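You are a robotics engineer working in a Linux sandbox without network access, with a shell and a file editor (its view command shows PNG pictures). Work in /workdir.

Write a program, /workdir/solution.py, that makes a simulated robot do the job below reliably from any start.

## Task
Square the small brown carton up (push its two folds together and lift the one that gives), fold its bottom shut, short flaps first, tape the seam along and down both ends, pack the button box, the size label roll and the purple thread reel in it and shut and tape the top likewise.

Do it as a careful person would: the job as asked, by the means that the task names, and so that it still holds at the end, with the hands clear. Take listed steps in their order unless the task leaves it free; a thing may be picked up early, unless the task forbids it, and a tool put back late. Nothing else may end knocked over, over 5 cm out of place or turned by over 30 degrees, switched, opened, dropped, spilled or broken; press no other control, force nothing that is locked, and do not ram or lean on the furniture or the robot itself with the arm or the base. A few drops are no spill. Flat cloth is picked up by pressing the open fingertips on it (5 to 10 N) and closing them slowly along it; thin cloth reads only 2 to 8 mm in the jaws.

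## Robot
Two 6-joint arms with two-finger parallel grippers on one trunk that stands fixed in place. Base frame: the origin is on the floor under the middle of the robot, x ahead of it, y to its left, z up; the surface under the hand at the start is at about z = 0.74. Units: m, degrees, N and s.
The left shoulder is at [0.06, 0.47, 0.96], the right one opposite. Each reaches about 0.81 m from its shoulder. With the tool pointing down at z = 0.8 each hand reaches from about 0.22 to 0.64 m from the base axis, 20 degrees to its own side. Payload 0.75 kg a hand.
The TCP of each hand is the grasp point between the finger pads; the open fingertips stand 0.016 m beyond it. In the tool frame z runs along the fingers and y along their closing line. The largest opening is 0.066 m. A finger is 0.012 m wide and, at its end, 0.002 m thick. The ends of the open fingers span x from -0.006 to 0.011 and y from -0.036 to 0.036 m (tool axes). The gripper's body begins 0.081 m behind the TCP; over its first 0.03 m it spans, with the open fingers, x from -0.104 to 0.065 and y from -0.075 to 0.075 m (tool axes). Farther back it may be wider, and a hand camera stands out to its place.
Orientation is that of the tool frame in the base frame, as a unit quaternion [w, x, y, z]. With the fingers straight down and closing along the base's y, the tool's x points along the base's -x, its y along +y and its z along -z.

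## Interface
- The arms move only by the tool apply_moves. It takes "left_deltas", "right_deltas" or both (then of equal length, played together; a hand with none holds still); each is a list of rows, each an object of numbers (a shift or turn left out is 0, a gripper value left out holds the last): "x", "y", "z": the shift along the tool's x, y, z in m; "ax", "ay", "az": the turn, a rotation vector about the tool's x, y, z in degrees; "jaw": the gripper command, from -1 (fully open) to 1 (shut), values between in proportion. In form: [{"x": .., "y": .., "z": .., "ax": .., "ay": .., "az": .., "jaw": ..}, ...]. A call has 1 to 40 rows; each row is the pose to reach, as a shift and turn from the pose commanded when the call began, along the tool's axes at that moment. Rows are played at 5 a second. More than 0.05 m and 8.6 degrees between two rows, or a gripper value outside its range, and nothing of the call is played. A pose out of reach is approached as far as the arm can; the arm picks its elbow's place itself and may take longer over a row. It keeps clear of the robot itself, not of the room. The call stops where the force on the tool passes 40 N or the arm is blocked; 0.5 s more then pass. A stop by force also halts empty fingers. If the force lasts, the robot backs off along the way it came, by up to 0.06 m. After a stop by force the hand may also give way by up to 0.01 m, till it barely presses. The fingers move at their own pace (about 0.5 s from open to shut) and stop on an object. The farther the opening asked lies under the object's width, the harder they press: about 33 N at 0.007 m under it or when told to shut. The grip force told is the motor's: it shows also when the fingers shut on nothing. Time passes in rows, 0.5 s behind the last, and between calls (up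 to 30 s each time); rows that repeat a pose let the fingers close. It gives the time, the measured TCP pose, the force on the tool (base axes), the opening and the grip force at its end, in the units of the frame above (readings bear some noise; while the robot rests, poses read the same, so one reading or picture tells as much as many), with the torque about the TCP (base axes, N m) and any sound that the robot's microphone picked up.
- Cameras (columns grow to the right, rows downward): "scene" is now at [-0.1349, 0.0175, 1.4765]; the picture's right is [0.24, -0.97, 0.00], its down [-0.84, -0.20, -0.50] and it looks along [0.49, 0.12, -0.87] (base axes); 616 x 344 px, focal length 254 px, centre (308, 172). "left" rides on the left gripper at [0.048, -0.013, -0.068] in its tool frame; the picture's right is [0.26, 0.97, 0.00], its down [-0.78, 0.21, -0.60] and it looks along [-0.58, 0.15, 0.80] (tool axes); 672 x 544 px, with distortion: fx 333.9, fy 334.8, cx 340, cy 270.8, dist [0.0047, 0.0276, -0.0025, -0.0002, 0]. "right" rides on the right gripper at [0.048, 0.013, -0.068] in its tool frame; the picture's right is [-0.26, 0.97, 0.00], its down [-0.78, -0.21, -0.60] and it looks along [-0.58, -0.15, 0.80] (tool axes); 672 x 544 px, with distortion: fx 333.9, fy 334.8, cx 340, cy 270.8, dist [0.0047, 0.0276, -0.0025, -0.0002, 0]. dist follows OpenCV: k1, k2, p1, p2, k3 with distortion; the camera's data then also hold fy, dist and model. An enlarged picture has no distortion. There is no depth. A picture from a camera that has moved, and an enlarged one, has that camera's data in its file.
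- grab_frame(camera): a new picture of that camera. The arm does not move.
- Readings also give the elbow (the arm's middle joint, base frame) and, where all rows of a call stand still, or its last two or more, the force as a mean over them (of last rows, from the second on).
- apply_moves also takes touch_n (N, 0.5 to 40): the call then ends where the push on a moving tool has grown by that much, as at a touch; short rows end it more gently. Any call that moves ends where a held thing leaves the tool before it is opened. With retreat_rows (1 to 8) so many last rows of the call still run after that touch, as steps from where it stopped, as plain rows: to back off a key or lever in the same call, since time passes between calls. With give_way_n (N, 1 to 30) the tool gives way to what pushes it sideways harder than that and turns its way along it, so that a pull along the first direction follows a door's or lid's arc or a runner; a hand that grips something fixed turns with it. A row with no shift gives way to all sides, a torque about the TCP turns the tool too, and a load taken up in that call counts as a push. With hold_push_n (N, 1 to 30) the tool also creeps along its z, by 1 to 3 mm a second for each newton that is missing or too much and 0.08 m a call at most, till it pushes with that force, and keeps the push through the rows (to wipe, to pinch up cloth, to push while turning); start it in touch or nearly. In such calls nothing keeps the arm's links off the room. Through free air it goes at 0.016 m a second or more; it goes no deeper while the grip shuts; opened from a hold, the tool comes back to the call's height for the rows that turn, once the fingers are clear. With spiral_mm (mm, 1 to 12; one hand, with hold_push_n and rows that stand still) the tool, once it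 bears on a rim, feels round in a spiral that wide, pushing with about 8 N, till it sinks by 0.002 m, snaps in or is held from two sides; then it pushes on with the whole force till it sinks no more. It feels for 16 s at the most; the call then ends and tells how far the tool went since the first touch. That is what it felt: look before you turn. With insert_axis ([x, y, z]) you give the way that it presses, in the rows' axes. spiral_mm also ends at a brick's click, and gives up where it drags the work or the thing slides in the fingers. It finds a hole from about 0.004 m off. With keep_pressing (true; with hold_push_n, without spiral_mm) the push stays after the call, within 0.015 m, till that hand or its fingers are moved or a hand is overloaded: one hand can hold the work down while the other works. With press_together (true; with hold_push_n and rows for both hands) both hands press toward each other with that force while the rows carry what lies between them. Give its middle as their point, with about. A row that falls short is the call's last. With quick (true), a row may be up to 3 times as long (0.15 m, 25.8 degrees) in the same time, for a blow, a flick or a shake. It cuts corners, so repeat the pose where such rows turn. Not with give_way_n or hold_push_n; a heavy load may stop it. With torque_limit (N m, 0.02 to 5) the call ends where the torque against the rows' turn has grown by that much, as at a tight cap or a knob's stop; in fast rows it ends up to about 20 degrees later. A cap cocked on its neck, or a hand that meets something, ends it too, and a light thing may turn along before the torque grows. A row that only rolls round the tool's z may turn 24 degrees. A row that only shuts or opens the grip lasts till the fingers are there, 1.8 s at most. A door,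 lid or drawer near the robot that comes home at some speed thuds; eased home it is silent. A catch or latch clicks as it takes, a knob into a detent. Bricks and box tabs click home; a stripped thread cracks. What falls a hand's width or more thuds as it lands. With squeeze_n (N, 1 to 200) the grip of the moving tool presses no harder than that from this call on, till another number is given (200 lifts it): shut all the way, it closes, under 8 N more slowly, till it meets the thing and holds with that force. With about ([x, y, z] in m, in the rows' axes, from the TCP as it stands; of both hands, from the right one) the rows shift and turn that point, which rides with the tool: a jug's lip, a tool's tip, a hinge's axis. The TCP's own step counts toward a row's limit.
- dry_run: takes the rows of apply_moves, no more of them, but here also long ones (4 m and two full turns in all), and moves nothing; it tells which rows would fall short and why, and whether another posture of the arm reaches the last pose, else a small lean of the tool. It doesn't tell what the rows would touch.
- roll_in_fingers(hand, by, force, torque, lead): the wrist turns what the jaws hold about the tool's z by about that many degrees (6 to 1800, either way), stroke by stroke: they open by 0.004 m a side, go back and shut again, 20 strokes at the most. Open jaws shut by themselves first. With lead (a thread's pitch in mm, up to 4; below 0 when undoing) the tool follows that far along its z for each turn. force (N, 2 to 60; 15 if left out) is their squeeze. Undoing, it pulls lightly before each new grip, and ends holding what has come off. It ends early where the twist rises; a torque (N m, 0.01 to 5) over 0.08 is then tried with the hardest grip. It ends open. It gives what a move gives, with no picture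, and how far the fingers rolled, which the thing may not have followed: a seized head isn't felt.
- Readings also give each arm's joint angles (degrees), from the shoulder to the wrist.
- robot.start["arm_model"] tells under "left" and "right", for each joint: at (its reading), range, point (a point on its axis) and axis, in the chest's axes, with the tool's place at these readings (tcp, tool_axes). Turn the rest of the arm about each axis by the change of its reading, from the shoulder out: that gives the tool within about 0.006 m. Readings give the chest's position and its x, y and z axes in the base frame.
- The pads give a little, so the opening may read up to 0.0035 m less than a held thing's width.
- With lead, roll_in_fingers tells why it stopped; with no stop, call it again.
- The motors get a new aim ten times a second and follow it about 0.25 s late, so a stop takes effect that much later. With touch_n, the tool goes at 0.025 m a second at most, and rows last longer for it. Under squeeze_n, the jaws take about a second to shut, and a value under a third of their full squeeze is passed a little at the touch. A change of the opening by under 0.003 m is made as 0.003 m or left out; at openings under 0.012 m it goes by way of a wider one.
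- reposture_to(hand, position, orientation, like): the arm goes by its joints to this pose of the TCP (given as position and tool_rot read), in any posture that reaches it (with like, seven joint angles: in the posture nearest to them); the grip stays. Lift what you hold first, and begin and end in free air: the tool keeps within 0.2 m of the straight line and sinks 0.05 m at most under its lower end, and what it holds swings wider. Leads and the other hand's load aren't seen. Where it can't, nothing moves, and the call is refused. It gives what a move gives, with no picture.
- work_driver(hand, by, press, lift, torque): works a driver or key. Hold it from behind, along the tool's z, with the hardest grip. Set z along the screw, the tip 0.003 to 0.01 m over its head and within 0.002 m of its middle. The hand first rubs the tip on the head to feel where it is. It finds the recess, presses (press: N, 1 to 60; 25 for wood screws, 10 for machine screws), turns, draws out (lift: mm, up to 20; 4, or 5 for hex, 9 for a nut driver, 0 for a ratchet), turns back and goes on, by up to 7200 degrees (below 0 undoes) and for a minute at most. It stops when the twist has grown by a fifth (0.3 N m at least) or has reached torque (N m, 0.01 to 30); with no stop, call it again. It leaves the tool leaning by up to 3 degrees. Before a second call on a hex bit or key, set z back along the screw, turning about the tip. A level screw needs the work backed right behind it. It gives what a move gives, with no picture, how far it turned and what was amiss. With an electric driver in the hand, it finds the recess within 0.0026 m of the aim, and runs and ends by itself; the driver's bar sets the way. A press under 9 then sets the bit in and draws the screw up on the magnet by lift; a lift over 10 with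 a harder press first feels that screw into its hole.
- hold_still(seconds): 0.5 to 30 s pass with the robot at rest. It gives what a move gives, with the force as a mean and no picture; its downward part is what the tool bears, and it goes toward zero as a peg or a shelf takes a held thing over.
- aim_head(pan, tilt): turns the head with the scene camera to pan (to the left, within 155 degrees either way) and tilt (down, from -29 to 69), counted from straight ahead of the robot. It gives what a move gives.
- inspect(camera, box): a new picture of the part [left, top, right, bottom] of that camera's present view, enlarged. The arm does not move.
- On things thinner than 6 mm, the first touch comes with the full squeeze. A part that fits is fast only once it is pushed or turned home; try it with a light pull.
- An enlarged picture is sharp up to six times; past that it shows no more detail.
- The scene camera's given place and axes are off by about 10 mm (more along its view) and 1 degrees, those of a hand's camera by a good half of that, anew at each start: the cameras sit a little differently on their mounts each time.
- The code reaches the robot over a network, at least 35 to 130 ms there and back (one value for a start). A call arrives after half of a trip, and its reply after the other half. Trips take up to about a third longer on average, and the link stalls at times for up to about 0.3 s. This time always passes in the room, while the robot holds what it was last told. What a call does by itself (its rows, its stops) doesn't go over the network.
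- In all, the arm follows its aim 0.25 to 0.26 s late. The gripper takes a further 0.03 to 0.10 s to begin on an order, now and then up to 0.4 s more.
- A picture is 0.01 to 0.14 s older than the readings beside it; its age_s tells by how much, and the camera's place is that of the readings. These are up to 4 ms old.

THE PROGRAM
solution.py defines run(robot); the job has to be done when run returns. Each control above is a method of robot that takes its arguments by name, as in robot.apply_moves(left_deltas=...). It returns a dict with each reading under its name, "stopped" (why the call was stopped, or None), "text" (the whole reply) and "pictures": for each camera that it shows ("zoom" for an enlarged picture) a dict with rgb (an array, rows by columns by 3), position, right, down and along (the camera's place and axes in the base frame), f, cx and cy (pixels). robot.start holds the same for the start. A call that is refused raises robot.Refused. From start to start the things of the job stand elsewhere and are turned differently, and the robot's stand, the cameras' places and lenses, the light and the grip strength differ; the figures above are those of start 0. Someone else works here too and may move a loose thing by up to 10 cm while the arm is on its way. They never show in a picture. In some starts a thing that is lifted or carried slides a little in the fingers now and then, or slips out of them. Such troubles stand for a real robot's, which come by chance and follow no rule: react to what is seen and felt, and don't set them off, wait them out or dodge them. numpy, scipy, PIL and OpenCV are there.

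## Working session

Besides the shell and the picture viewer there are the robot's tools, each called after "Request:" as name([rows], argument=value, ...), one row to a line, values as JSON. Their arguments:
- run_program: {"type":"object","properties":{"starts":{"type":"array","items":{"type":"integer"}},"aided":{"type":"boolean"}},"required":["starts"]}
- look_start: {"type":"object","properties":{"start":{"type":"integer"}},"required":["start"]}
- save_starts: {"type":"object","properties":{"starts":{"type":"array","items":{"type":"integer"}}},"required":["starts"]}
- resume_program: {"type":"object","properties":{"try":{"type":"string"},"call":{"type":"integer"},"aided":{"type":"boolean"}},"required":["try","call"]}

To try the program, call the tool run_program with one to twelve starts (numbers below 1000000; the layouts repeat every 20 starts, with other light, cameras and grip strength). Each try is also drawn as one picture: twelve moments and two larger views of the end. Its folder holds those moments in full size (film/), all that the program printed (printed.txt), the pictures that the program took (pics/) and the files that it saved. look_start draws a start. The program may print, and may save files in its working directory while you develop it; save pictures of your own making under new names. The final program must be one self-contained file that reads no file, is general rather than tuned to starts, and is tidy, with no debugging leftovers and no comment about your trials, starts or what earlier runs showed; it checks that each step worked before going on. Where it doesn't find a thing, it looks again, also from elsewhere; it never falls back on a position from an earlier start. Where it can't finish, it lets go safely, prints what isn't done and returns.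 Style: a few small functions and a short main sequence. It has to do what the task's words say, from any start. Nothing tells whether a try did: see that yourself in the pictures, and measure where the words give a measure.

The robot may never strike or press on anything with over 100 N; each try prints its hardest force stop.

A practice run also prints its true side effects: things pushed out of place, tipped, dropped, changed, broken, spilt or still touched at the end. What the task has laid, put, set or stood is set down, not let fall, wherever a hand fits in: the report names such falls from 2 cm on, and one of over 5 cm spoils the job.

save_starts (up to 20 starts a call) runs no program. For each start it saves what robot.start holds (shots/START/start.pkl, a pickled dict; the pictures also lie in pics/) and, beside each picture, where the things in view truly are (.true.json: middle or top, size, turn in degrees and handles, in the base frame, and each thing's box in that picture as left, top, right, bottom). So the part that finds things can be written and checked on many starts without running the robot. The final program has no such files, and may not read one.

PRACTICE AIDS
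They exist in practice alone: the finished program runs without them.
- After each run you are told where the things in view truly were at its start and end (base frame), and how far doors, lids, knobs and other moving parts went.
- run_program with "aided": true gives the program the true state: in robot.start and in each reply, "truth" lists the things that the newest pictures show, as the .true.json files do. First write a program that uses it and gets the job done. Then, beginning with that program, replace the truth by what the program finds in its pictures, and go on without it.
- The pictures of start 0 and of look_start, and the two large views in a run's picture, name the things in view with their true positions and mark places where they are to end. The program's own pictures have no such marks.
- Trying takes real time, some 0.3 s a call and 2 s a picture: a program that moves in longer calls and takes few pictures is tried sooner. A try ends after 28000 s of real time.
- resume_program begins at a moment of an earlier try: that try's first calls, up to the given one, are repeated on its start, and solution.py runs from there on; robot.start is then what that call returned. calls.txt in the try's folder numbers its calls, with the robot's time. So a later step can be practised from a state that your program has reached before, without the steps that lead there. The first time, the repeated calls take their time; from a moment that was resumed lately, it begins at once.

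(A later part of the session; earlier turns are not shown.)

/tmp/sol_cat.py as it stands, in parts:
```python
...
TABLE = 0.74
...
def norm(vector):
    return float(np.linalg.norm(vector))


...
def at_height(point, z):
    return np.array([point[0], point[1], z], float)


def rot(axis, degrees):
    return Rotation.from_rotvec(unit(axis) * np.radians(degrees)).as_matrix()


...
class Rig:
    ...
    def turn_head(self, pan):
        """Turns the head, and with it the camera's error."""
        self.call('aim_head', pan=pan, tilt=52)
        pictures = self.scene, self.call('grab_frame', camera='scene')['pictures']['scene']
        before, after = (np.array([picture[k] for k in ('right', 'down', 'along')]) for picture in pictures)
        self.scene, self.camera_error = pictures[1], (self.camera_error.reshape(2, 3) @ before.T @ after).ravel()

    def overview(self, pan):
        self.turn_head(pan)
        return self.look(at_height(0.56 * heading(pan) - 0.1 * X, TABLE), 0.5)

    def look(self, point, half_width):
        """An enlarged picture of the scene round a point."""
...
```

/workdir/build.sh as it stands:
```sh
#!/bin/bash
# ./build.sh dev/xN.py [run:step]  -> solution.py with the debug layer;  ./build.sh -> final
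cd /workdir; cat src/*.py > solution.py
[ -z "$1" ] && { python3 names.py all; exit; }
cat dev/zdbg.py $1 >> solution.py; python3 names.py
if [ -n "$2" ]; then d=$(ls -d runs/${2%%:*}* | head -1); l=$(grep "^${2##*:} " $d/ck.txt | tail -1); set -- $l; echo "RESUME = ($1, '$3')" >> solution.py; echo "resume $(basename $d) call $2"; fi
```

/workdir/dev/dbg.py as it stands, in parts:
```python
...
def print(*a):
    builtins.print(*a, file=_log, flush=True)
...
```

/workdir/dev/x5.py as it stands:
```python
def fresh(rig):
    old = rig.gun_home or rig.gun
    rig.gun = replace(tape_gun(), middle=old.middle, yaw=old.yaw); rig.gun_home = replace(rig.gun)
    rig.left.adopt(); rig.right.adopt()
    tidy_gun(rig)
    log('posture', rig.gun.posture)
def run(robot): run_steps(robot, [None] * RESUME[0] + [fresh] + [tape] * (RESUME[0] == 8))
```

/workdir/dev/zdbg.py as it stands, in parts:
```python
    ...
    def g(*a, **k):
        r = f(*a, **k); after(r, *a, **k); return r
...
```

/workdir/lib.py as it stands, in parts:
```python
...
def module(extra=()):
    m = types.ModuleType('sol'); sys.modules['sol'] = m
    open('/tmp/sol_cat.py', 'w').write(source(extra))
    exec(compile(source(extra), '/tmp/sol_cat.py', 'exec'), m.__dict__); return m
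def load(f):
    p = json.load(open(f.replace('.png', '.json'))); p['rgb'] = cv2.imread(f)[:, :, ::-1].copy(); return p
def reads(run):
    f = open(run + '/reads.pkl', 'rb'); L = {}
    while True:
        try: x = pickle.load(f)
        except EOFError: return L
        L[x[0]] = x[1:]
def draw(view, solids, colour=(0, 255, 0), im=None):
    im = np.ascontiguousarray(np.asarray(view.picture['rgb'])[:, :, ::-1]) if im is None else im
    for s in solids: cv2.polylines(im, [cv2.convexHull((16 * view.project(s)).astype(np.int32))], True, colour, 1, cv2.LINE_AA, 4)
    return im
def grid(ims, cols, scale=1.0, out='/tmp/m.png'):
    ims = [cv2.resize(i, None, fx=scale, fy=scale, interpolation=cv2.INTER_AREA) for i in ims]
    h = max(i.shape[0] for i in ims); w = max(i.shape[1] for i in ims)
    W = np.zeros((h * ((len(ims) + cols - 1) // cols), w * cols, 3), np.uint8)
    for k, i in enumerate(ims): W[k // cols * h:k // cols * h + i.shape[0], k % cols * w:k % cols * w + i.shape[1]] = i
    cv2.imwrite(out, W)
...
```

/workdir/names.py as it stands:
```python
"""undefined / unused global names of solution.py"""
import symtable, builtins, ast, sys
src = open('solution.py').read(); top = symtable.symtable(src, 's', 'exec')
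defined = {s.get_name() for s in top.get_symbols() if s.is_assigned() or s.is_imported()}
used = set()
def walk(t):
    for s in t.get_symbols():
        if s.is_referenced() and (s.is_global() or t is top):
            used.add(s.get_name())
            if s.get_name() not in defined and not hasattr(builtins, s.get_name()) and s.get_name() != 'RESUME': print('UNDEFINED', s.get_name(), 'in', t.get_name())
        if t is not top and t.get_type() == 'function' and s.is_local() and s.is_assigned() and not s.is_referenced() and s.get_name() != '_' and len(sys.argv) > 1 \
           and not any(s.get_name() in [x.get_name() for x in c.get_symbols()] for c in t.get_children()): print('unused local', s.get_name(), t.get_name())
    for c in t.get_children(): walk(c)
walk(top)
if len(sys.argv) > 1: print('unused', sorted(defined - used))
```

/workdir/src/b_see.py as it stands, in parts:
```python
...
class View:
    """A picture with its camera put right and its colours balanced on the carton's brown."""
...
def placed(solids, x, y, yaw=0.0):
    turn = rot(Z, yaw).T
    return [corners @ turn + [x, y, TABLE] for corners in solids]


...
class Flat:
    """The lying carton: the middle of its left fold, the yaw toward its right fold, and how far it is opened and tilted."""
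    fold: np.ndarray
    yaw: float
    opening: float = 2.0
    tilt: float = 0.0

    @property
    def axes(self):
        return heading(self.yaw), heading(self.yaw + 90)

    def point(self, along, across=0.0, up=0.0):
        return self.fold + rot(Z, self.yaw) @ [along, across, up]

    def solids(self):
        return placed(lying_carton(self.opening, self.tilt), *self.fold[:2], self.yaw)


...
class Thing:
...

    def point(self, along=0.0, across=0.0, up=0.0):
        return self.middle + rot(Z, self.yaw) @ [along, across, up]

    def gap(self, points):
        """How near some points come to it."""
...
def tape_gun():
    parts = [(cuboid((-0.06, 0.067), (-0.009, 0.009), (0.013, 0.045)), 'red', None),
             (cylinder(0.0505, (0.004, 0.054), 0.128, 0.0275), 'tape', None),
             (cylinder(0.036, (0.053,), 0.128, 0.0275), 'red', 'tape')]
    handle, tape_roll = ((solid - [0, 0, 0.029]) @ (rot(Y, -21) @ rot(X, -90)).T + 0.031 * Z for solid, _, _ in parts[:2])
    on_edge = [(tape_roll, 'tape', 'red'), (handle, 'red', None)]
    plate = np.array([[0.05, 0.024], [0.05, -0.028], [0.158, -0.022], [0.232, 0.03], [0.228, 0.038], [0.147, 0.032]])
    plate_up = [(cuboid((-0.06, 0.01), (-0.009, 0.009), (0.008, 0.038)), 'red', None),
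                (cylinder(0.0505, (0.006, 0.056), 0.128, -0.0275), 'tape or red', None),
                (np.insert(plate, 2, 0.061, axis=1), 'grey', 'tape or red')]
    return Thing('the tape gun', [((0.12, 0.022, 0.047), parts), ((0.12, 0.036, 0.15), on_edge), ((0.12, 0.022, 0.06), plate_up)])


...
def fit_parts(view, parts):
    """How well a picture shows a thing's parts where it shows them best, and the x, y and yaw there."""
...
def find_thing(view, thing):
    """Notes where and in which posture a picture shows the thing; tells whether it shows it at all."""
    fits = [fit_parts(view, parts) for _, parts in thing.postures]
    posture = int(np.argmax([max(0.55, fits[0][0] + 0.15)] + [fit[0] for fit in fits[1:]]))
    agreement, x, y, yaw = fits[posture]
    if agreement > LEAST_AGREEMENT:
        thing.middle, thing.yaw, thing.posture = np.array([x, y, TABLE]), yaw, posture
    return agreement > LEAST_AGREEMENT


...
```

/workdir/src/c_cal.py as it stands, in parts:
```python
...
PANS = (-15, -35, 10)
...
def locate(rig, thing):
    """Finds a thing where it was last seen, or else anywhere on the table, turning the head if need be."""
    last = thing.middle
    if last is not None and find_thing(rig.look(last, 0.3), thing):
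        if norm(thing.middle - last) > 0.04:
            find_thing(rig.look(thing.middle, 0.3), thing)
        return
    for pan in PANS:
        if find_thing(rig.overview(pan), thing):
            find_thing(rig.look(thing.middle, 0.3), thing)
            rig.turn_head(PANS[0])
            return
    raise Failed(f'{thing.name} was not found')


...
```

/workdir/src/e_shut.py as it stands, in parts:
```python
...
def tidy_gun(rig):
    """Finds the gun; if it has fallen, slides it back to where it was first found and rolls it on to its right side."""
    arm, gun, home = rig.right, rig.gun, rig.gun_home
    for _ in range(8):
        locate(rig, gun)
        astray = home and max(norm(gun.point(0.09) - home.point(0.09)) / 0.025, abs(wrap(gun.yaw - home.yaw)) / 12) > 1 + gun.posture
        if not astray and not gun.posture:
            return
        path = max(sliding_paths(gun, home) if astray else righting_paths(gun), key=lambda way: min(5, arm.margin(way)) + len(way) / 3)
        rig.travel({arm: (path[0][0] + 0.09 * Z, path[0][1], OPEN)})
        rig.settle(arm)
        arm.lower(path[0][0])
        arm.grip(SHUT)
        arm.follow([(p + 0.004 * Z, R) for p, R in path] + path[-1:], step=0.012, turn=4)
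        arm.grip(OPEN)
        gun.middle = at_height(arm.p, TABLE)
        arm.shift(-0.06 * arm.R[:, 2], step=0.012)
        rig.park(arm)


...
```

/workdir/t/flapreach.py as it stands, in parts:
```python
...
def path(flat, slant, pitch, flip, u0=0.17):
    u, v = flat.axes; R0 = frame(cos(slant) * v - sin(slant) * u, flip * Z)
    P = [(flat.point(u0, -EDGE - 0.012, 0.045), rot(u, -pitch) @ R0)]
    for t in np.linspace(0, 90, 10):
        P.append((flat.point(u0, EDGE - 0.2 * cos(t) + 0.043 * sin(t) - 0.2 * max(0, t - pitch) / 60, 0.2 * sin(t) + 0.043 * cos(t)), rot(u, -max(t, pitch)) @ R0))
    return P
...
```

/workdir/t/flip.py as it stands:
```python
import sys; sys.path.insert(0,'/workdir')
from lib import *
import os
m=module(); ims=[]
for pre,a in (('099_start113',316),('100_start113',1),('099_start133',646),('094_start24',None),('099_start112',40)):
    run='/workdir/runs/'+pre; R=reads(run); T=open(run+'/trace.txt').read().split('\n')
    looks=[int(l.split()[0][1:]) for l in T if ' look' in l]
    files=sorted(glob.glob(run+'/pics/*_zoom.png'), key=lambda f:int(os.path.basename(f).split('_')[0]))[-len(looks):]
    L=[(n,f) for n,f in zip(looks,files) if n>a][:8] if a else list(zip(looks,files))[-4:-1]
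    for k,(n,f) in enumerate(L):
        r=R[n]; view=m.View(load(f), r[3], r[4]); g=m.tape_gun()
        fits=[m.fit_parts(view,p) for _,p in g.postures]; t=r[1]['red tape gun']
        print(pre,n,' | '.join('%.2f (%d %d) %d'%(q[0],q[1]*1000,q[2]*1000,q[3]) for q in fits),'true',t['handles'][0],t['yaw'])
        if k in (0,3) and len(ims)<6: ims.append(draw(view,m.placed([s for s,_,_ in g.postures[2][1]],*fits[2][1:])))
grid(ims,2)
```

```bash
cd /workdir && cat runs/101_start113/printed.txt | tail; cut -c1-170 runs/101_start113/trace.txt | head -70
```

```text
#272 t737 look396<locate848 || (313 -214 854) y-31 t90 z(806 902) babof=53 fbof=45 lbof=88 lw=87 rbof=89
#273 t739 turn_head381<overview387
#274 t739 turn_head382<overview387
#275 t739 look396<overview388
#276 t739 look396<locate854
#277 t743 turn_head381<locate855
#278 t743 turn_head382<locate855
#279 t747 travel350<tidy_gun1391 |R (479 -573 842) e(1 -2 2) F(-7 2 1) w66
#280 t748 settle338<tidy_gun1392 |R (478 -571 841) e(1 -1 1) F(1 -2 2) w66
#281 t752 lower246<tidy_gun1393 |R (478 -572 751) e(1 -1 1) F(2 0 3) w66
#282 t756 grip255<tidy_gun1394 |R (477 -571 750) e(0 0 0) F(-3 1 4) w22
#283 t762 tidy_gun1395<fresh1836 |R (365 -615 755) e(3 3 1) F(6 -2 -6) w22
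#284 t764 tidy_gun1395<fresh1836 |R (345 -595 753) e(3 2 3) F(-1 0 7) w22
#285 t767 grip255<tidy_gun1396 |R (342 -594 751) e(0 3 1) F(-1 0 2) w66
#286 t768 tidy_gun1398<fresh1836 |R (344 -595 812) e(2 2 2) F(0 1 -5) w66
#287 t770 park355<tidy_gun1399 |R (342 -593 951) e(0 3 1) F(1 0 -4) w66
#288 t772 travel350<park356 |R (268 -539 1063) e(-2 1 3) F(4 -1 2) w66
#289 t773 park360<tidy_gun1399
#290 t773 look396<locate848
#291 t775 turn_head381<overview387
#292 t775 turn_head382<overview387
#293 t775 look396<overview388
#294 t778 turn_head381<overview387
#295 t778 turn_head382<overview387
#296 t778 look396<overview388
#297 t778 look396<locate854
#298 t782 turn_head381<locate855
#299 t782 turn_head382<locate855
#300 t784 travel350<tidy_gun1391 |R (325 -591 838) e(-3 1 -2) F(1 -1 3) w66
#301 t785 settle338<tidy_gun1392 |R (328 -592 839) e(-1 0 -1) F(-6 1 0) w66
#302 t786 settle338<tidy_gun1392 |R (329 -592 840) e(0 0 0) F(-2 1 -3) w66
#303 t790 lower246<tidy_gun1393 |R (328 -592 751) e(0 1 1) F(0 -2 4) w66
#304 t794 grip255<tidy_gun1394 |R (328 -591 749) e(-1 1 -1) F(1 -1 2) w22
#305 t799 tidy_gun1395<fresh1836 |R (322 -553 832) e(1 0 -3) F(-4 3 1) w22
#306 t802 grip255<tidy_gun1396 |R (324 -552 833) e(3 0 -2) F(-2 0 1) w66
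#307 t803 tidy_gun1398<fresh1836 |R (335 -611 836) e(2 1 -1) F(-4 6 5) w66
#308 t804 park355<tidy_gun1399 |R (335 -609 855) e(2 2 -122) F(5 -5 -8) w66
#309 t809 travel350<park356 |R (266 -539 1068) e(-4 1 8) F(4 -3 5) w66
#310 t810 park360<tidy_gun1399
#311 t810 look396<locate848
#312 t810 look396<locate850
#313 t814 travel350<tidy_gun1391 |R (319 -578 841) e(-3 1 -3) F(0 -1 3) w66
#314 t815 settle338<tidy_gun1392 |R (320 -578 843) e(-1 0 -1) F(-5 1 -1) w66
#315 t816 settle338<tidy_gun1392 |R (321 -579 844) e(0 0 0) F(-4 0 0) w66
#316 t820 lower246<tidy_gun1393 |R (322 -579 756) e(0 0 2) F(0 -2 3) w66
#317 t824 grip255<tidy_gun1394 |R (321 -578 754) e(-1 1 0) F(2 0 2) w39
#318 t827 tidy_gun1395<fresh1836 |R (362 -593 755) e(0 -1 1) F(-3 0 5) w39
#319 t830 grip255<tidy_gun1396 |R (361 -592 755) e(0 0 1) F(-4 1 2) w66
#320 t831 tidy_gun1398<fresh1836 |R (362 -593 815) e(1 -1 1) F(0 0 -6) w66
#321 t833 park355<tidy_gun1399 |R (363 -593 954) e(1 0 0) F(1 -1 -4) w66
#322 t835 travel350<park356 |R (267 -539 1059) e(-3 1 -1) F(4 -2 3) w66
#323 t835 look396<locate848
#324 t835 look396<locate848
#325 t835 look396<see_box886
#326 t844 travel350<take_gun1336 |R (400 -512 959) e(-2 2 -5) F(0 0 2) w66
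#327 t849 travel350<take_gun1336 |R (383 -587 823) e(-3 1 -3) F(1 0 3) w66
#328 t850 take_gun1337<tape1511 |R (384 -588 793) e(-2 0 -2) F(-4 1 3) w66
#329 t851 settle338<take_gun1338 |R (387 -588 796) e(0 0 0) F(-1 0 -8) w66
#330 t851 look396<has_moved862
#331 t854 take_gun1339<tape1511 |R (385 -588 749) e(-1 0 -1) F(-3 1 5) w66
#332 t858 grip255<take260 |R (387 -589 749) e(1 -1 -2) F(-3 2 1) w39
#333 t860 take_gun1344<tape1511 |R (384 -586 821) e(-3 2 -4) F(5 -3 -11) w38 ROLLER est(397 -258 -37) true(385 -265 -36)
#334 t866 travel350<take_gun1345 |R (451 -584 951) e(-4 1 -9) F(1 1 -10) w38 ROLLER est(260 -139 56) true(261 -153 58)
#335 t872 travel350<take_gun1345 |R (446 -564 1059) e(-3 1 -11) F(1 -1 -9) w38 ROLLER est(228 -240 -1) true(232 -246 11)
#336 t877 travel350<take_gun1345 |R (418 -557 1114) e(-3 1 -11) F(1 -1 -8) w38 ROLLER est(303 -327 38) true(303 -328 51)
#337 t880 see_grip1324<take_gun1346 |R (388 -356 1039) e(-3 -1 -9) F(0 -1 1) w38 ROLLER est(116 -172 -40) true(117 -171 -27)
#338 t880 look396<see_grip1325
#339 t882 see_grip1324<put_gun_b1350 |R (389 -355 1039) e(-3 -1 -10) F(0 0 0) w38 ROLLER est(106 -116 79) true(116 -153 -25)
#340 t882 look396<see_grip1325
#341 t884 put_gun_b1352<tape1512 |R (418 -559 1113) e(-3 -1 -12) F(-5 5 -8) w38 ROLLER est(258 -274 148) true(302 -314 52)
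```

View /workdir/runs/101_start113/film.png

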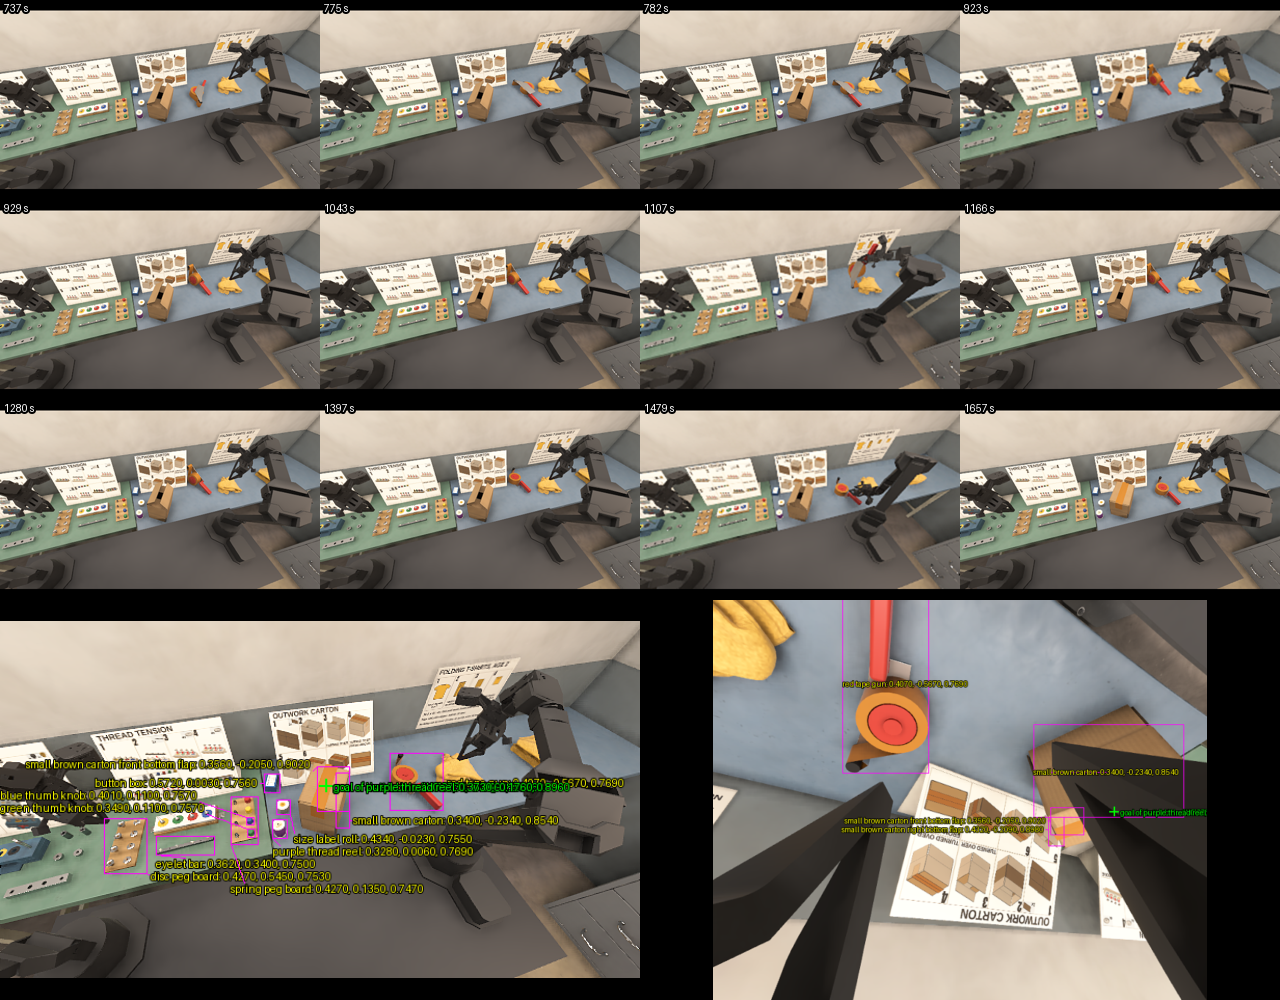

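```bash
cd /workdir && cat > t/flip3.py <<'E'
import sys; sys.path.insert(0,'/workdir')
from lib import *
import os
m=module(); ims=[]
pre=sys.argv[1]; ns=[int(k) for k in sys.argv[2:]]
run='/workdir/runs/'+pre; R=reads(run); T=open(run+'/trace.txt').read().split('\n')
looks=[(int(l.split()[0][1:]),l.split()[2]) for l in T if ' look' in l]
files=sorted(glob.glob(run+'/pics/*_zoom.png'), key=lambda f:int(os.path.basename(f).split('_')[0]))[-len(looks):]
for (n,w),f in zip(looks,files):
    if (ns and n not in ns) or not ('locate' in w or 'overview' in w): continue
    r=R[n]; view=m.View(load(f), r[3], r[4]); g=m.tape_gun()
    fits=[m.fit_parts(view,p) for _,p in g.postures]; t=r[1].get('red tape gun')
    print(pre,n,' | '.join('%.2f (%d %d) %d'%(q[0],q[1]*1000,q[2]*1000,q[3]) for q in fits),'true',t and t['handles'][0],t and t['yaw'])
    im=draw(view,m.placed([s for s,_,_ in g.postures[0][1]],*fits[0][1:]))
    ims.append(draw(view,m.placed([s for s,_,_ in g.postures[1][1]],*fits[1][1:]),(255,0,0),im))
grid(ims[:6],2)
E
python3 t/flip3.py 101_start113; python3 t/flip3.py 101_start113 290 311 312 323 >/dev/null; grep -n "^30[3-9]\b\|^35[0-9]" runs/101_start113/calls.txt | cut -c1-250 | head -20
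```

```text
101_start113 272 0.00 (0 0) 0 | 0.21 (479 -472) 161 | 0.00 (445 -504) 220 true [0.488, -0.594, 0.761] 137.0
101_start113 275 0.20 (502 -584) 117 | 0.17 (483 -468) 163 | 0.69 (485 -579) 137 true [0.488, -0.594, 0.761] 137.0
101_start113 276 0.23 (503 -582) 117 | 0.20 (481 -471) 161 | 0.72 (488 -581) 137 true [0.488, -0.594, 0.761] 137.0
101_start113 290 0.00 (318 -590) 2 | 0.24 (472 -657) 118 | 0.23 (435 -629) 173 true [0.305, -0.6, 0.761] 13.0
101_start113 293 0.00 (512 81) 311 | 0.00 (754 2) 208 | 0.17 (477 -620) 101 true [0.305, -0.6, 0.761] 13.0
101_start113 296 0.00 (498 -714) 102 | 0.27 (298 -591) 8 | 0.68 (310 -593) 10 true [0.305, -0.6, 0.761] 13.0
101_start113 297 0.18 (315 -596) -11 | 0.23 (471 -657) 119 | 0.72 (313 -595) 11 true [0.305, -0.6, 0.761] 13.0
101_start113 311 0.52 (286 -581) 6 | 0.09 (415 -574) 238 | 0.34 (250 -568) 51 true [0.272, -0.586, 0.772] 16.0
101_start113 312 0.52 (286 -582) 6 | 0.10 (248 -581) 322 | 0.00 (380 -509) 128 true [0.272, -0.586, 0.772] 16.0
101_start113 323 0.52 (327 -598) 9 | 0.10 (297 -600) 315 | 0.33 (297 -586) 57 true [0.313, -0.603, 0.772] 19.0
101_start113 324 0.51 (329 -598) 10 | 0.11 (384 -598) 268 | 0.30 (299 -587) 60 true [0.313, -0.603, 0.772] 19.0
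101_start113 355 0.00 (0 0) 0 | 0.09 (430 -604) 234 | 0.00 (391 -590) 192 true [0.429, -0.58, 0.772] 23.0
101_start113 358 0.49 (445 -576) 14 | 0.56 (512 -580) 9 | 0.26 (447 -596) -8 true [0.429, -0.58, 0.772] 23.0
101_start113 359 0.52 (445 -575) 13 | 0.18 (577 -522) 98 | 0.49 (564 -548) 211 true [0.429, -0.58, 0.772] 23.0
101_start113 372 0.51 (323 -599) 12 | 0.11 (312 -626) 314 | 0.33 (296 -587) 60 true [0.309, -0.603, 0.772] 20.0
101_start113 404 0.00 (0 0) 0 | 0.09 (428 -583) 226 | 0.00 (431 -538) 119 true [0.442, -0.566, 0.772] 22.0
101_start113 407 0.49 (458 -560) 10 | 0.59 (518 -564) 9 | 0.24 (461 -579) -10 true [0.442, -0.566, 0.772] 22.0
101_start113 408 0.49 (459 -559) 11 | 0.19 (588 -525) 102 | 0.50 (578 -534) 209 true [0.442, -0.566, 0.772] 22.0
101_start113 421 0.50 (320 -600) 13 | 0.12 (374 -595) 272 | 0.32 (295 -587) 61 true [0.307, -0.605, 0.772] 21.0
101_start113 422 0.51 (322 -600) 13 | 0.11 (294 -609) 315 | 0.32 (294 -589) 61 true [0.307, -0.605, 0.772] 21.0
101_start113 453 0.00 (0 0) 0 | 0.08 (443 -587) 218 | 0.00 (446 -542) 103 true [0.45, -0.58, 0.772] 26.0
101_start113 456 0.45 (463 -573) 16 | 0.00 (651 -465) 140 | 0.26 (468 -592) -8 true [0.45, -0.58, 0.772] 26.0
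101_start113 459 0.45 (462 -575) 15 | 0.03 (465 -576) 201 | 0.47 (582 -540) 216 true [0.45, -0.58, 0.772] 26.0
101_start113 460 0.44 (463 -575) 16 | 0.08 (436 -593) 219 | 0.48 (581 -540) 216 true [0.45, -0.58, 0.772] 26.0
101_start113 474 0.51 (328 -600) 12 | 0.11 (316 -627) 313 | 0.34 (298 -587) 59 true [0.313, -0.604, 0.772] 21.0
101_start113 504 0.00 (0 0) 0 | 0.09 (424 -606) 245 | 0.00 (415 -592) 190 true [0.434, -0.584, 0.772] 27.0
101_start113 507 0.47 (447 -577) 17 | 0.19 (575 -513) 103 | 0.31 (477 -591) -7 true [0.434, -0.584, 0.772] 27.0
101_start113 508 0.50 (451 -580) 19 | 0.19 (572 -516) 99 | 0.49 (566 -544) 214 true [0.434, -0.584, 0.772] 27.0
101_start113 521 0.51 (324 -597) 9 | 0.11 (384 -608) 276 | 0.32 (294 -583) 57 true [0.31, -0.602, 0.772] 18.0
101_start113 552 0.00 (0 0) 0 | 0.07 (464 -591) 209 | 0.00 (433 -597) 188 true [0.453, -0.594, 0.769] 9.0
101_start113 555 0.86 (466 -592) 10 | 0.04 (503 -639) 62 | 0.00 (530 77) 307 true [0.453, -0.594, 0.769] 9.0
101_start113 556 0.92 (464 -589) 8 | 0.07 (463 -594) 210 | 0.20 (436 -573) 75 true [0.453, -0.594, 0.769] 9.0
101_start113 570 0.92 (329 -596) 12 | 0.61 (322 -592) 31 | 0.34 (307 -581) 74 true [0.317, -0.598, 0.769] 12.0
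101_start113 585 0.90 (326 -601) 16 | 0.61 (321 -597) 36 | 0.37 (300 -582) 74 true [0.314, -0.603, 0.769] 16.0
303:303 701.4 s apply_moves
304:304 702.2 s apply_moves
305:305 702.2 s inspect
306:306 704.9 s apply_moves
307:307 708.5 s apply_moves
308:308 710.7 s apply_moves
309:309 716.9 s apply_moves
350:350 799.3 s apply_moves
351:351 801.7 s apply_moves
352:352 803.2 s apply_moves
353:353 804.0 s apply_moves
354:354 809.0 s apply_moves
355:355 809.8 s reposture_to
356:356 809.9 s inspect
357:357 810.9 s inspect
358:358 814.5 s apply_moves
359:359 815.2 s apply_moves
```

View /tmp/m.png

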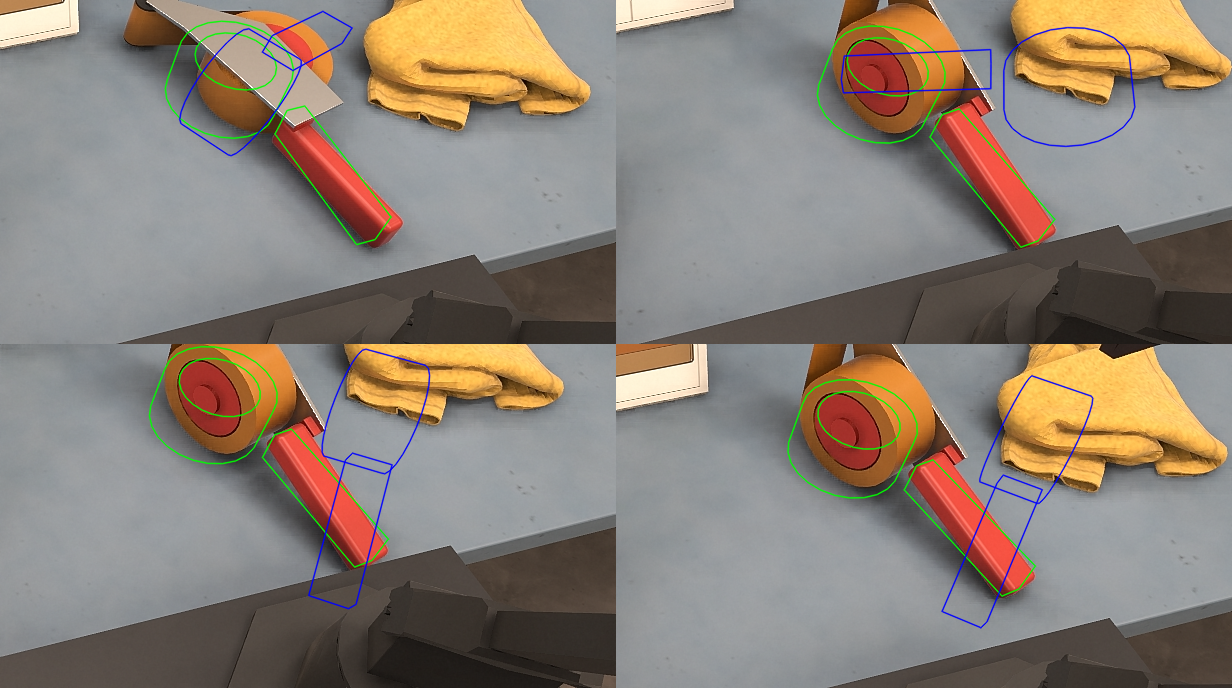

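```bash
cd /workdir && python3 - <<'E'
s=open('src/b_see.py').read()
s=s.replace("on_edge = [(tape_roll, 'tape', 'red'), (handle, 'red', None)]","on_edge = [(handle, 'red', None), (tape_roll, 'tape or red', None)]")
s=s.replace('''    def point(self, along=0.0, across=0.0, up=0.0):
        return self.middle + rot(Z, self.yaw) @ [along, across, up]

    def gap''','''    @property
    def centre(self):
        corners = np.vstack([solid for solid, _, _ in self.parts])
        return self.point(*(corners.min(0) + corners.max(0)) / 2)

    def point(self, along=0.0, across=0.0, up=0.0):
        return self.middle + rot(Z, self.yaw) @ [along, across, up]

    def gap''')
open('src/b_see.py','w').write(s)
s=open('src/c_cal.py').read()
old=s[s.index("    last = thing.middle\n"):s.index("            rig.turn_head(PANS[0])\n")]
new='''    def look_closely():
        return find_thing(rig.look(thing.centre, 0.32), thing)

    last = thing.middle
    if last is not None and look_closely():
        if norm(thing.middle - last) > 0.04:
            look_closely()
        return
    for pan in PANS:
        if find_thing(rig.overview(pan), thing):
            look_closely()
'''
s=s.replace(old,new)
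open('src/c_cal.py','w').write(s)
s=open('src/e_shut.py').read()
s=s.replace("        gun.middle = at_height(arm.p, TABLE)\n","        gun.middle, gun.yaw = (home.middle, home.yaw) if astray else (gun.middle, gun.yaw)\n")
open('src/e_shut.py','w').write(s)
E
python3 t/flip3.py 101_start113 | cut -c14-; python3 t/flip.py | grep "094\|112"|cut -c1-130; python3 t/flip3.py 101_start113 358 359 407 456 507 570 >/dev/null
```

```text
272 0.00 (0 0) 0 | 0.22 (486 -559) 127 | 0.00 (445 -504) 220 true [0.488, -0.594, 0.761] 137.0
275 0.20 (502 -584) 117 | 0.21 (488 -558) 126 | 0.69 (485 -579) 137 true [0.488, -0.594, 0.761] 137.0
276 0.23 (503 -582) 117 | 0.22 (486 -559) 126 | 0.72 (488 -581) 137 true [0.488, -0.594, 0.761] 137.0
290 0.00 (318 -590) 2 | 0.35 (305 -588) 7 | 0.23 (435 -629) 173 true [0.305, -0.6, 0.761] 13.0
293 0.00 (512 81) 311 | 0.09 (513 -669) 130 | 0.17 (477 -620) 101 true [0.305, -0.6, 0.761] 13.0
296 0.00 (498 -714) 102 | 0.26 (305 -592) 13 | 0.68 (310 -593) 10 true [0.305, -0.6, 0.761] 13.0
297 0.18 (315 -596) -11 | 0.34 (301 -590) 8 | 0.72 (313 -595) 11 true [0.305, -0.6, 0.761] 13.0
311 0.52 (286 -581) 6 | 0.93 (284 -583) 15 | 0.34 (250 -568) 51 true [0.272, -0.586, 0.772] 16.0
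312 0.52 (286 -582) 6 | 0.00 (0 0) 0 | 0.00 (380 -509) 128 true [0.272, -0.586, 0.772] 16.0
323 0.52 (327 -598) 9 | 0.91 (326 -599) 18 | 0.33 (297 -586) 57 true [0.313, -0.603, 0.772] 19.0
324 0.51 (329 -598) 10 | 0.00 (0 0) 0 | 0.30 (299 -587) 60 true [0.313, -0.603, 0.772] 19.0
355 0.00 (0 0) 0 | 0.00 (0 0) 0 | 0.00 (391 -590) 192 true [0.429, -0.58, 0.772] 23.0
358 0.49 (445 -576) 14 | 0.90 (443 -579) 23 | 0.26 (447 -596) -8 true [0.429, -0.58, 0.772] 23.0
359 0.52 (445 -575) 13 | 0.33 (503 -582) 157 | 0.49 (564 -548) 211 true [0.429, -0.58, 0.772] 23.0
372 0.51 (323 -599) 12 | 0.92 (321 -599) 20 | 0.33 (296 -587) 60 true [0.309, -0.603, 0.772] 20.0
404 0.00 (0 0) 0 | 0.00 (0 0) 0 | 0.00 (431 -538) 119 true [0.442, -0.566, 0.772] 22.0
407 0.49 (458 -560) 10 | 0.88 (454 -560) 20 | 0.24 (461 -579) -10 true [0.442, -0.566, 0.772] 22.0
408 0.49 (459 -559) 11 | 0.33 (514 -567) 157 | 0.50 (578 -534) 209 true [0.442, -0.566, 0.772] 22.0
421 0.50 (320 -600) 13 | 0.92 (320 -601) 21 | 0.32 (295 -587) 61 true [0.307, -0.605, 0.772] 21.0
422 0.51 (322 -600) 13 | 0.00 (0 0) 0 | 0.32 (294 -589) 61 true [0.307, -0.605, 0.772] 21.0
453 0.00 (0 0) 0 | 0.00 (0 0) 0 | 0.00 (446 -542) 103 true [0.45, -0.58, 0.772] 26.0
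456 0.45 (463 -573) 16 | 0.91 (464 -578) 25 | 0.26 (468 -592) -8 true [0.45, -0.58, 0.772] 26.0
459 0.45 (462 -575) 15 | 0.89 (462 -578) 24 | 0.47 (582 -540) 216 true [0.45, -0.58, 0.772] 26.0
460 0.44 (463 -575) 16 | 0.92 (461 -576) 24 | 0.48 (581 -540) 216 true [0.45, -0.58, 0.772] 26.0
474 0.51 (328 -600) 12 | 0.93 (327 -603) 21 | 0.34 (298 -587) 59 true [0.313, -0.604, 0.772] 21.0
504 0.00 (0 0) 0 | 0.00 (0 0) 0 | 0.00 (415 -592) 190 true [0.434, -0.584, 0.772] 27.0
507 0.47 (447 -577) 17 | 0.91 (448 -582) 26 | 0.31 (477 -591) -7 true [0.434, -0.584, 0.772] 27.0
508 0.50 (451 -580) 19 | 0.31 (506 -582) 159 | 0.49 (566 -544) 214 true [0.434, -0.584, 0.772] 27.0
521 0.51 (324 -597) 9 | 0.93 (323 -601) 19 | 0.32 (294 -583) 57 true [0.31, -0.602, 0.772] 18.0
552 0.00 (0 0) 0 | 0.00 (0 0) 0 | 0.00 (433 -597) 188 true [0.453, -0.594, 0.769] 9.0
555 0.86 (466 -592) 10 | 0.80 (455 -586) 31 | 0.00 (530 77) 307 true [0.453, -0.594, 0.769] 9.0
556 0.92 (464 -589) 8 | 0.84 (455 -587) 29 | 0.20 (436 -573) 75 true [0.453, -0.594, 0.769] 9.0
570 0.92 (329 -596) 12 | 0.87 (320 -592) 32 | 0.34 (307 -581) 74 true [0.317, -0.598, 0.769] 12.0
585 0.90 (326 -601) 16 | 0.90 (320 -597) 37 | 0.37 (300 -582) 74 true [0.314, -0.603, 0.769] 16.0
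100_start113 293 0.00 (507 112) 205 | 0.08 (531 -664) 132 | 0.18 (486 -613) 100 true [0.318, -0.598, 0.761] 13.0
094_start24 578 0.00 (0 0) 0 | 0.00 (0 0) 0 | 0.00 (0 0) 0 true [0.58, -0.491, 0.772] 150.0
094_start24 581 0.00 (738 159) 373 | 0.57 (590 -486) 149 | 0.33 (564 -488) 172 true [0.58, -0.491, 0.772] 150.0
094_start24 584 0.00 (611 -493) 149 | 0.59 (590 -486) 149 | 0.24 (594 -465) 117 true [0.58, -0.491, 0.772] 150.0
099_start112 41 0.90 (381 -583) 4 | 0.82 (372 -581) 26 | 0.25 (422 -591) -10 true [0.371, -0.583, 0.769] 5.0
099_start112 42 0.00 (0 0) 0 | 0.00 (0 0) 0 | 0.00 (440 -527) 152 true [0.371, -0.583, 0.769] 5.0
099_start112 43 0.92 (381 -584) 5 | 0.83 (369 -580) 384 | 0.00 (444 -518) 156 true [0.371, -0.583, 0.769] 5.0
099_start112 44 0.00 (0 0) 0 | 0.00 (0 0) 0 | 0.00 (0 0) 0 true [0.371, -0.583, 0.769] 5.0
099_start112 45 0.00 (648 131) 190 | 0.00 (0 0) 0 | 0.00 (556 109) 284 true [0.371, -0.583, 0.769] 5.0
099_start112 46 0.00 (0 0) 0 | 0.00 (0 0) 0 | 0.00 (522 85) 208 true [0.371, -0.583, 0.769] 5.0
099_start112 47 0.00 (0 0) 0 | 0.00 (0 0) 0 | 0.00 (442 -526) 153 true [0.371, -0.583, 0.769] 5.0
099_start112 48 0.00 (621 123) 190 | 0.00 (0 0) 0 | 0.00 (552 112) 269 true [0.371, -0.583, 0.769] 5.0
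```

View /tmp/m.png

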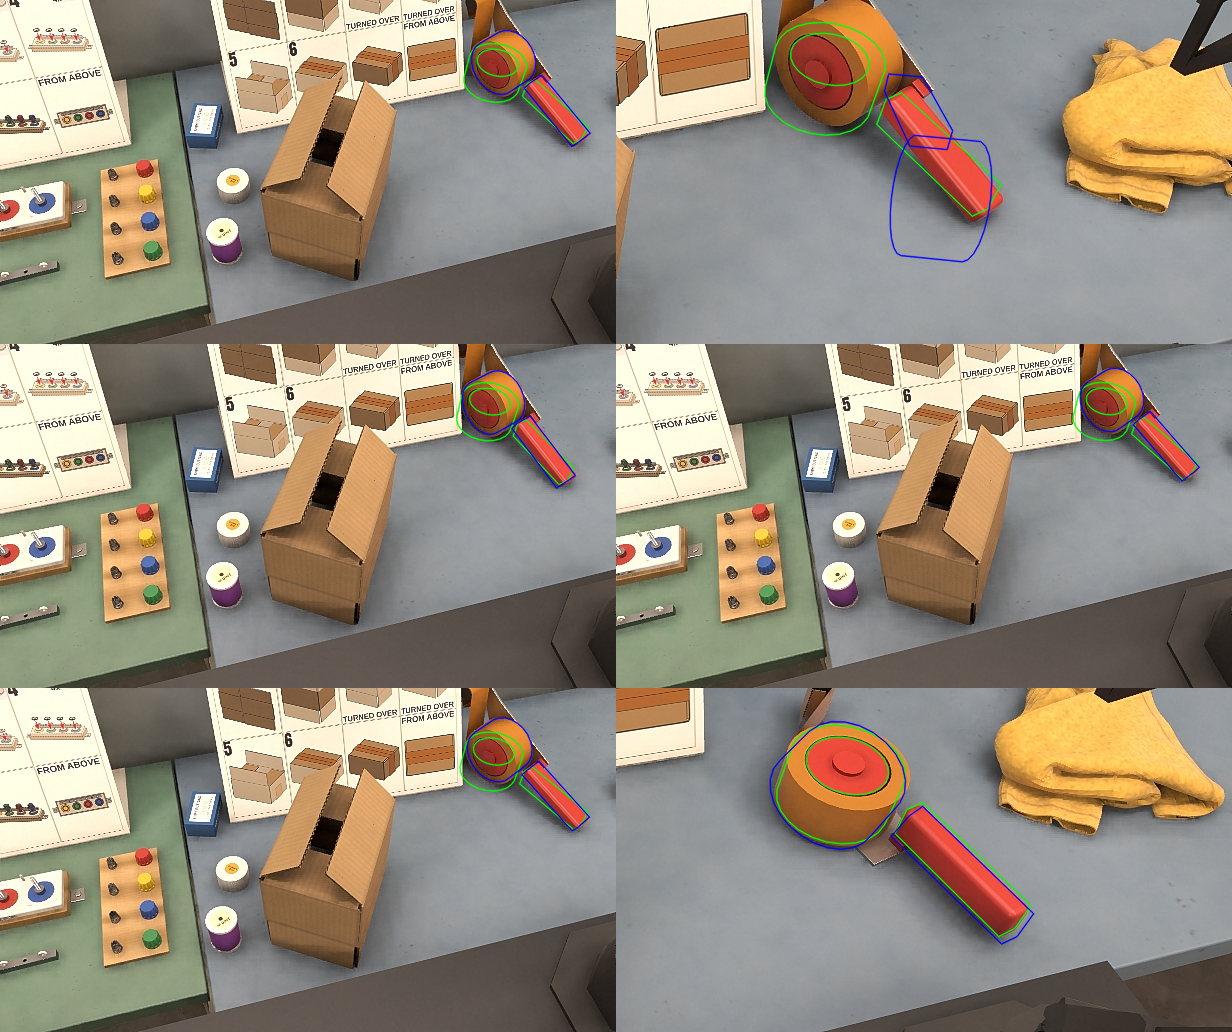

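```bash
cd /workdir && sed -i "s/(tape_roll, 'tape or red', None)\]/(tape_roll, 'tape or red', 'red')]/; s/fits\[0\]\[0\] + 0.15/fits[0][0] + 0.2/" src/b_see.py && python3 t/flip3.py 101_start113 275 297 311 323 358 372 407 456 460 507 555 556 570 585| cut -c14-; python3 t/flip.py | grep "094\|112 4[13]"|cut -c1-130; ls runs | grep -c .
```

```text
275 0.20 (502 -584) 117 | 0.30 (488 -566) 125 | 0.69 (485 -579) 137 true [0.488, -0.594, 0.761] 137.0
297 0.18 (315 -596) -11 | 0.35 (303 -592) 8 | 0.72 (313 -595) 11 true [0.305, -0.6, 0.761] 13.0
311 0.52 (286 -581) 6 | 0.92 (283 -582) 15 | 0.34 (250 -568) 51 true [0.272, -0.586, 0.772] 16.0
323 0.52 (327 -598) 9 | 0.93 (326 -601) 19 | 0.33 (297 -586) 57 true [0.313, -0.603, 0.772] 19.0
358 0.49 (445 -576) 14 | 0.90 (443 -579) 23 | 0.26 (447 -596) -8 true [0.429, -0.58, 0.772] 23.0
372 0.51 (323 -599) 12 | 0.92 (321 -599) 20 | 0.33 (296 -587) 60 true [0.309, -0.603, 0.772] 20.0
407 0.49 (458 -560) 10 | 0.91 (456 -563) 21 | 0.24 (461 -579) -10 true [0.442, -0.566, 0.772] 22.0
456 0.45 (463 -573) 16 | 0.89 (463 -576) 24 | 0.26 (468 -592) -8 true [0.45, -0.58, 0.772] 26.0
460 0.44 (463 -575) 16 | 0.91 (461 -576) 24 | 0.48 (581 -540) 216 true [0.45, -0.58, 0.772] 26.0
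507 0.47 (447 -577) 17 | 0.91 (448 -582) 26 | 0.31 (477 -591) -7 true [0.434, -0.584, 0.772] 27.0
555 0.86 (466 -592) 10 | 0.80 (455 -586) 29 | 0.00 (530 77) 307 true [0.453, -0.594, 0.769] 9.0
556 0.92 (464 -589) 8 | 0.83 (454 -587) 388 | 0.20 (436 -573) 75 true [0.453, -0.594, 0.769] 9.0
570 0.92 (329 -596) 12 | 0.88 (321 -592) 31 | 0.34 (307 -581) 74 true [0.317, -0.598, 0.769] 12.0
585 0.90 (326 -601) 16 | 0.90 (321 -597) 36 | 0.37 (300 -582) 74 true [0.314, -0.603, 0.769] 16.0
094_start24 578 0.00 (0 0) 0 | 0.00 (0 0) 0 | 0.00 (0 0) 0 true [0.58, -0.491, 0.772] 150.0
094_start24 581 0.00 (738 159) 373 | 0.70 (593 -484) 152 | 0.33 (564 -488) 172 true [0.58, -0.491, 0.772] 150.0
094_start24 584 0.00 (611 -493) 149 | 0.75 (591 -485) 151 | 0.24 (594 -465) 117 true [0.58, -0.491, 0.772] 150.0
099_start112 41 0.90 (381 -583) 4 | 0.82 (372 -579) 24 | 0.25 (422 -591) -10 true [0.371, -0.583, 0.769] 5.0
099_start112 43 0.92 (381 -584) 5 | 0.84 (370 -579) 24 | 0.00 (444 -518) 156 true [0.371, -0.583, 0.769] 5.0
182
```

```bash
cd /workdir && ./build.sh dev/x5.py 099_start113:8
```

```text
resume 099_start113 call 271
```

Request:
resume_program(try="099_start113", call=316, aided=true)

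```text
start 113: the program ran to its end; ended at 3400 s after 1036 calls; force stops 0; side effects: none; picture: runs/102_start113/film.png
truly, at the start (base frame, m): small brown carton middle [0.361, -0.241, 0.742], turned -73.0 degrees; button box middle [0.572, 0.003, 0.756], turned -18.0 degrees; small brown carton inside top [0.321, -0.253, 0.808], turned -73.0 degrees; size label roll middle [0.294, -0.04, 0.755], turned -21.0 degrees; purple thread reel middle [0.391, -0.043, 0.769], turned -178.0 degrees; green thumb knob middle [0.349, 0.11, 0.757], turned -90.0 degrees; blue thumb knob middle [0.401, 0.11, 0.757], turned -90.0 degrees; small brown carton back wall middle [0.4, -0.365, 0.75], turned to 178.0 degrees (shut 90.0, open 0.0); tension spring middle [0.349, 0.16, 0.757], turned -90.0 degrees; small brown carton left wall middle [0.353, -0.212, 0.748], turned to 2.0 degrees (shut 90.0, open 0.0); small brown carton back top flap middle [0.478, -0.341, 0.75], turned to 0.0 degrees (shut 90.0, open 0.0); small brown carton back bottom flap middle [0.322, -0.389, 0.75], turned to 0.0 degrees (shut 90.0, open 0.0); yellow thumb knob middle [0.453, 0.11, 0.757], turned -90.0 degrees; small brown carton left bottom flap middle [0.279, -0.235, 0.748], turned to 0.0 degrees (shut 90.0, open 0.0); small brown carton left top flap middle [0.427, -0.189, 0.748], turned to 0.0 degrees (shut 90.0, open 0.0); spring peg board middle [0.427, 0.135, 0.747], turned -90.0 degrees
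truly, at the end (base frame, m): small brown carton middle [0.313, -0.214, 0.854], turned -31.0 degrees; button box middle [0.572, 0.003, 0.756], turned -18.0 degrees; small brown carton inside top [0.348, -0.157, 0.896], turned -31.0 degrees; size label roll middle [0.434, -0.023, 0.755], turned 50.0 degrees; purple thread reel middle [0.328, 0.006, 0.769], turned 115.0 degrees; eyelet bar middle [0.362, 0.34, 0.75], turned -88.0 degrees; red tape gun middle [0.47, -0.51, 0.827], turned 3.0 degrees; small brown carton front bottom flap middle [0.325, -0.194, 0.925], turned to 45.4 degrees (shut 90.0, open 0.0); tension spring middle [0.349, 0.16, 0.757], turned -90.0 degrees; tension spring middle [0.401, 0.16, 0.757], turned -90.0 degrees; disc peg board middle [0.427, 0.545, 0.753], turned -90.0 degrees; green thumb knob middle [0.349, 0.11, 0.757], turned -90.0 degrees; small brown carton right bottom flap middle [0.406, -0.191, 0.899], turned to 89.2 degrees (shut 90.0, open 0.0); tension spring middle [0.453, 0.16, 0.757], turned -90.0 degrees; blue thumb knob middle [0.401, 0.11, 0.757], turned -90.0 degrees; spring peg board middle [0.427, 0.135, 0.747], turned -90.0 degrees
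truly, parts that move: small brown carton back wall turns from 90 (shut) to 0 (open) degrees: 178 at the start, 178 to 178 on the way, 178 at the end; small brown carton left wall turns from 90 (shut) to 0 (open) degrees: 2 at the start, 2 to 2 on the way, 2 at the end; small brown carton back top flap turns from 90 (shut) to 0 (open) degrees: 0 at the start, 0 to 0 on the way, 0 at the end; small brown carton back bottom flap turns from 90 (shut) to 0 (open) degrees: 0 at the start, 0 to 53.1 on the way, 53.1 at the end; small brown carton left bottom flap turns from 90 (shut) to 0 (open) degrees: 0 at the start, 0 to 0 on the way, 0 at the end; small brown carton left top flap turns from 90 (shut) to 0 (open) degrees: 0 at the start, 0 to 0 on the way, 0 at the end; small brown carton front bottom flap turns from 90 (shut) to 0 (open) degrees: 45.4 at the start, 45.4 to 45.4 on the way, 45.4 at the end; small brown carton right bottom flap turns from 90 (shut) to 0 (open) degrees: 89.2 at the start, 89.2 to 89.2 on the way, 89.2 at the end
```

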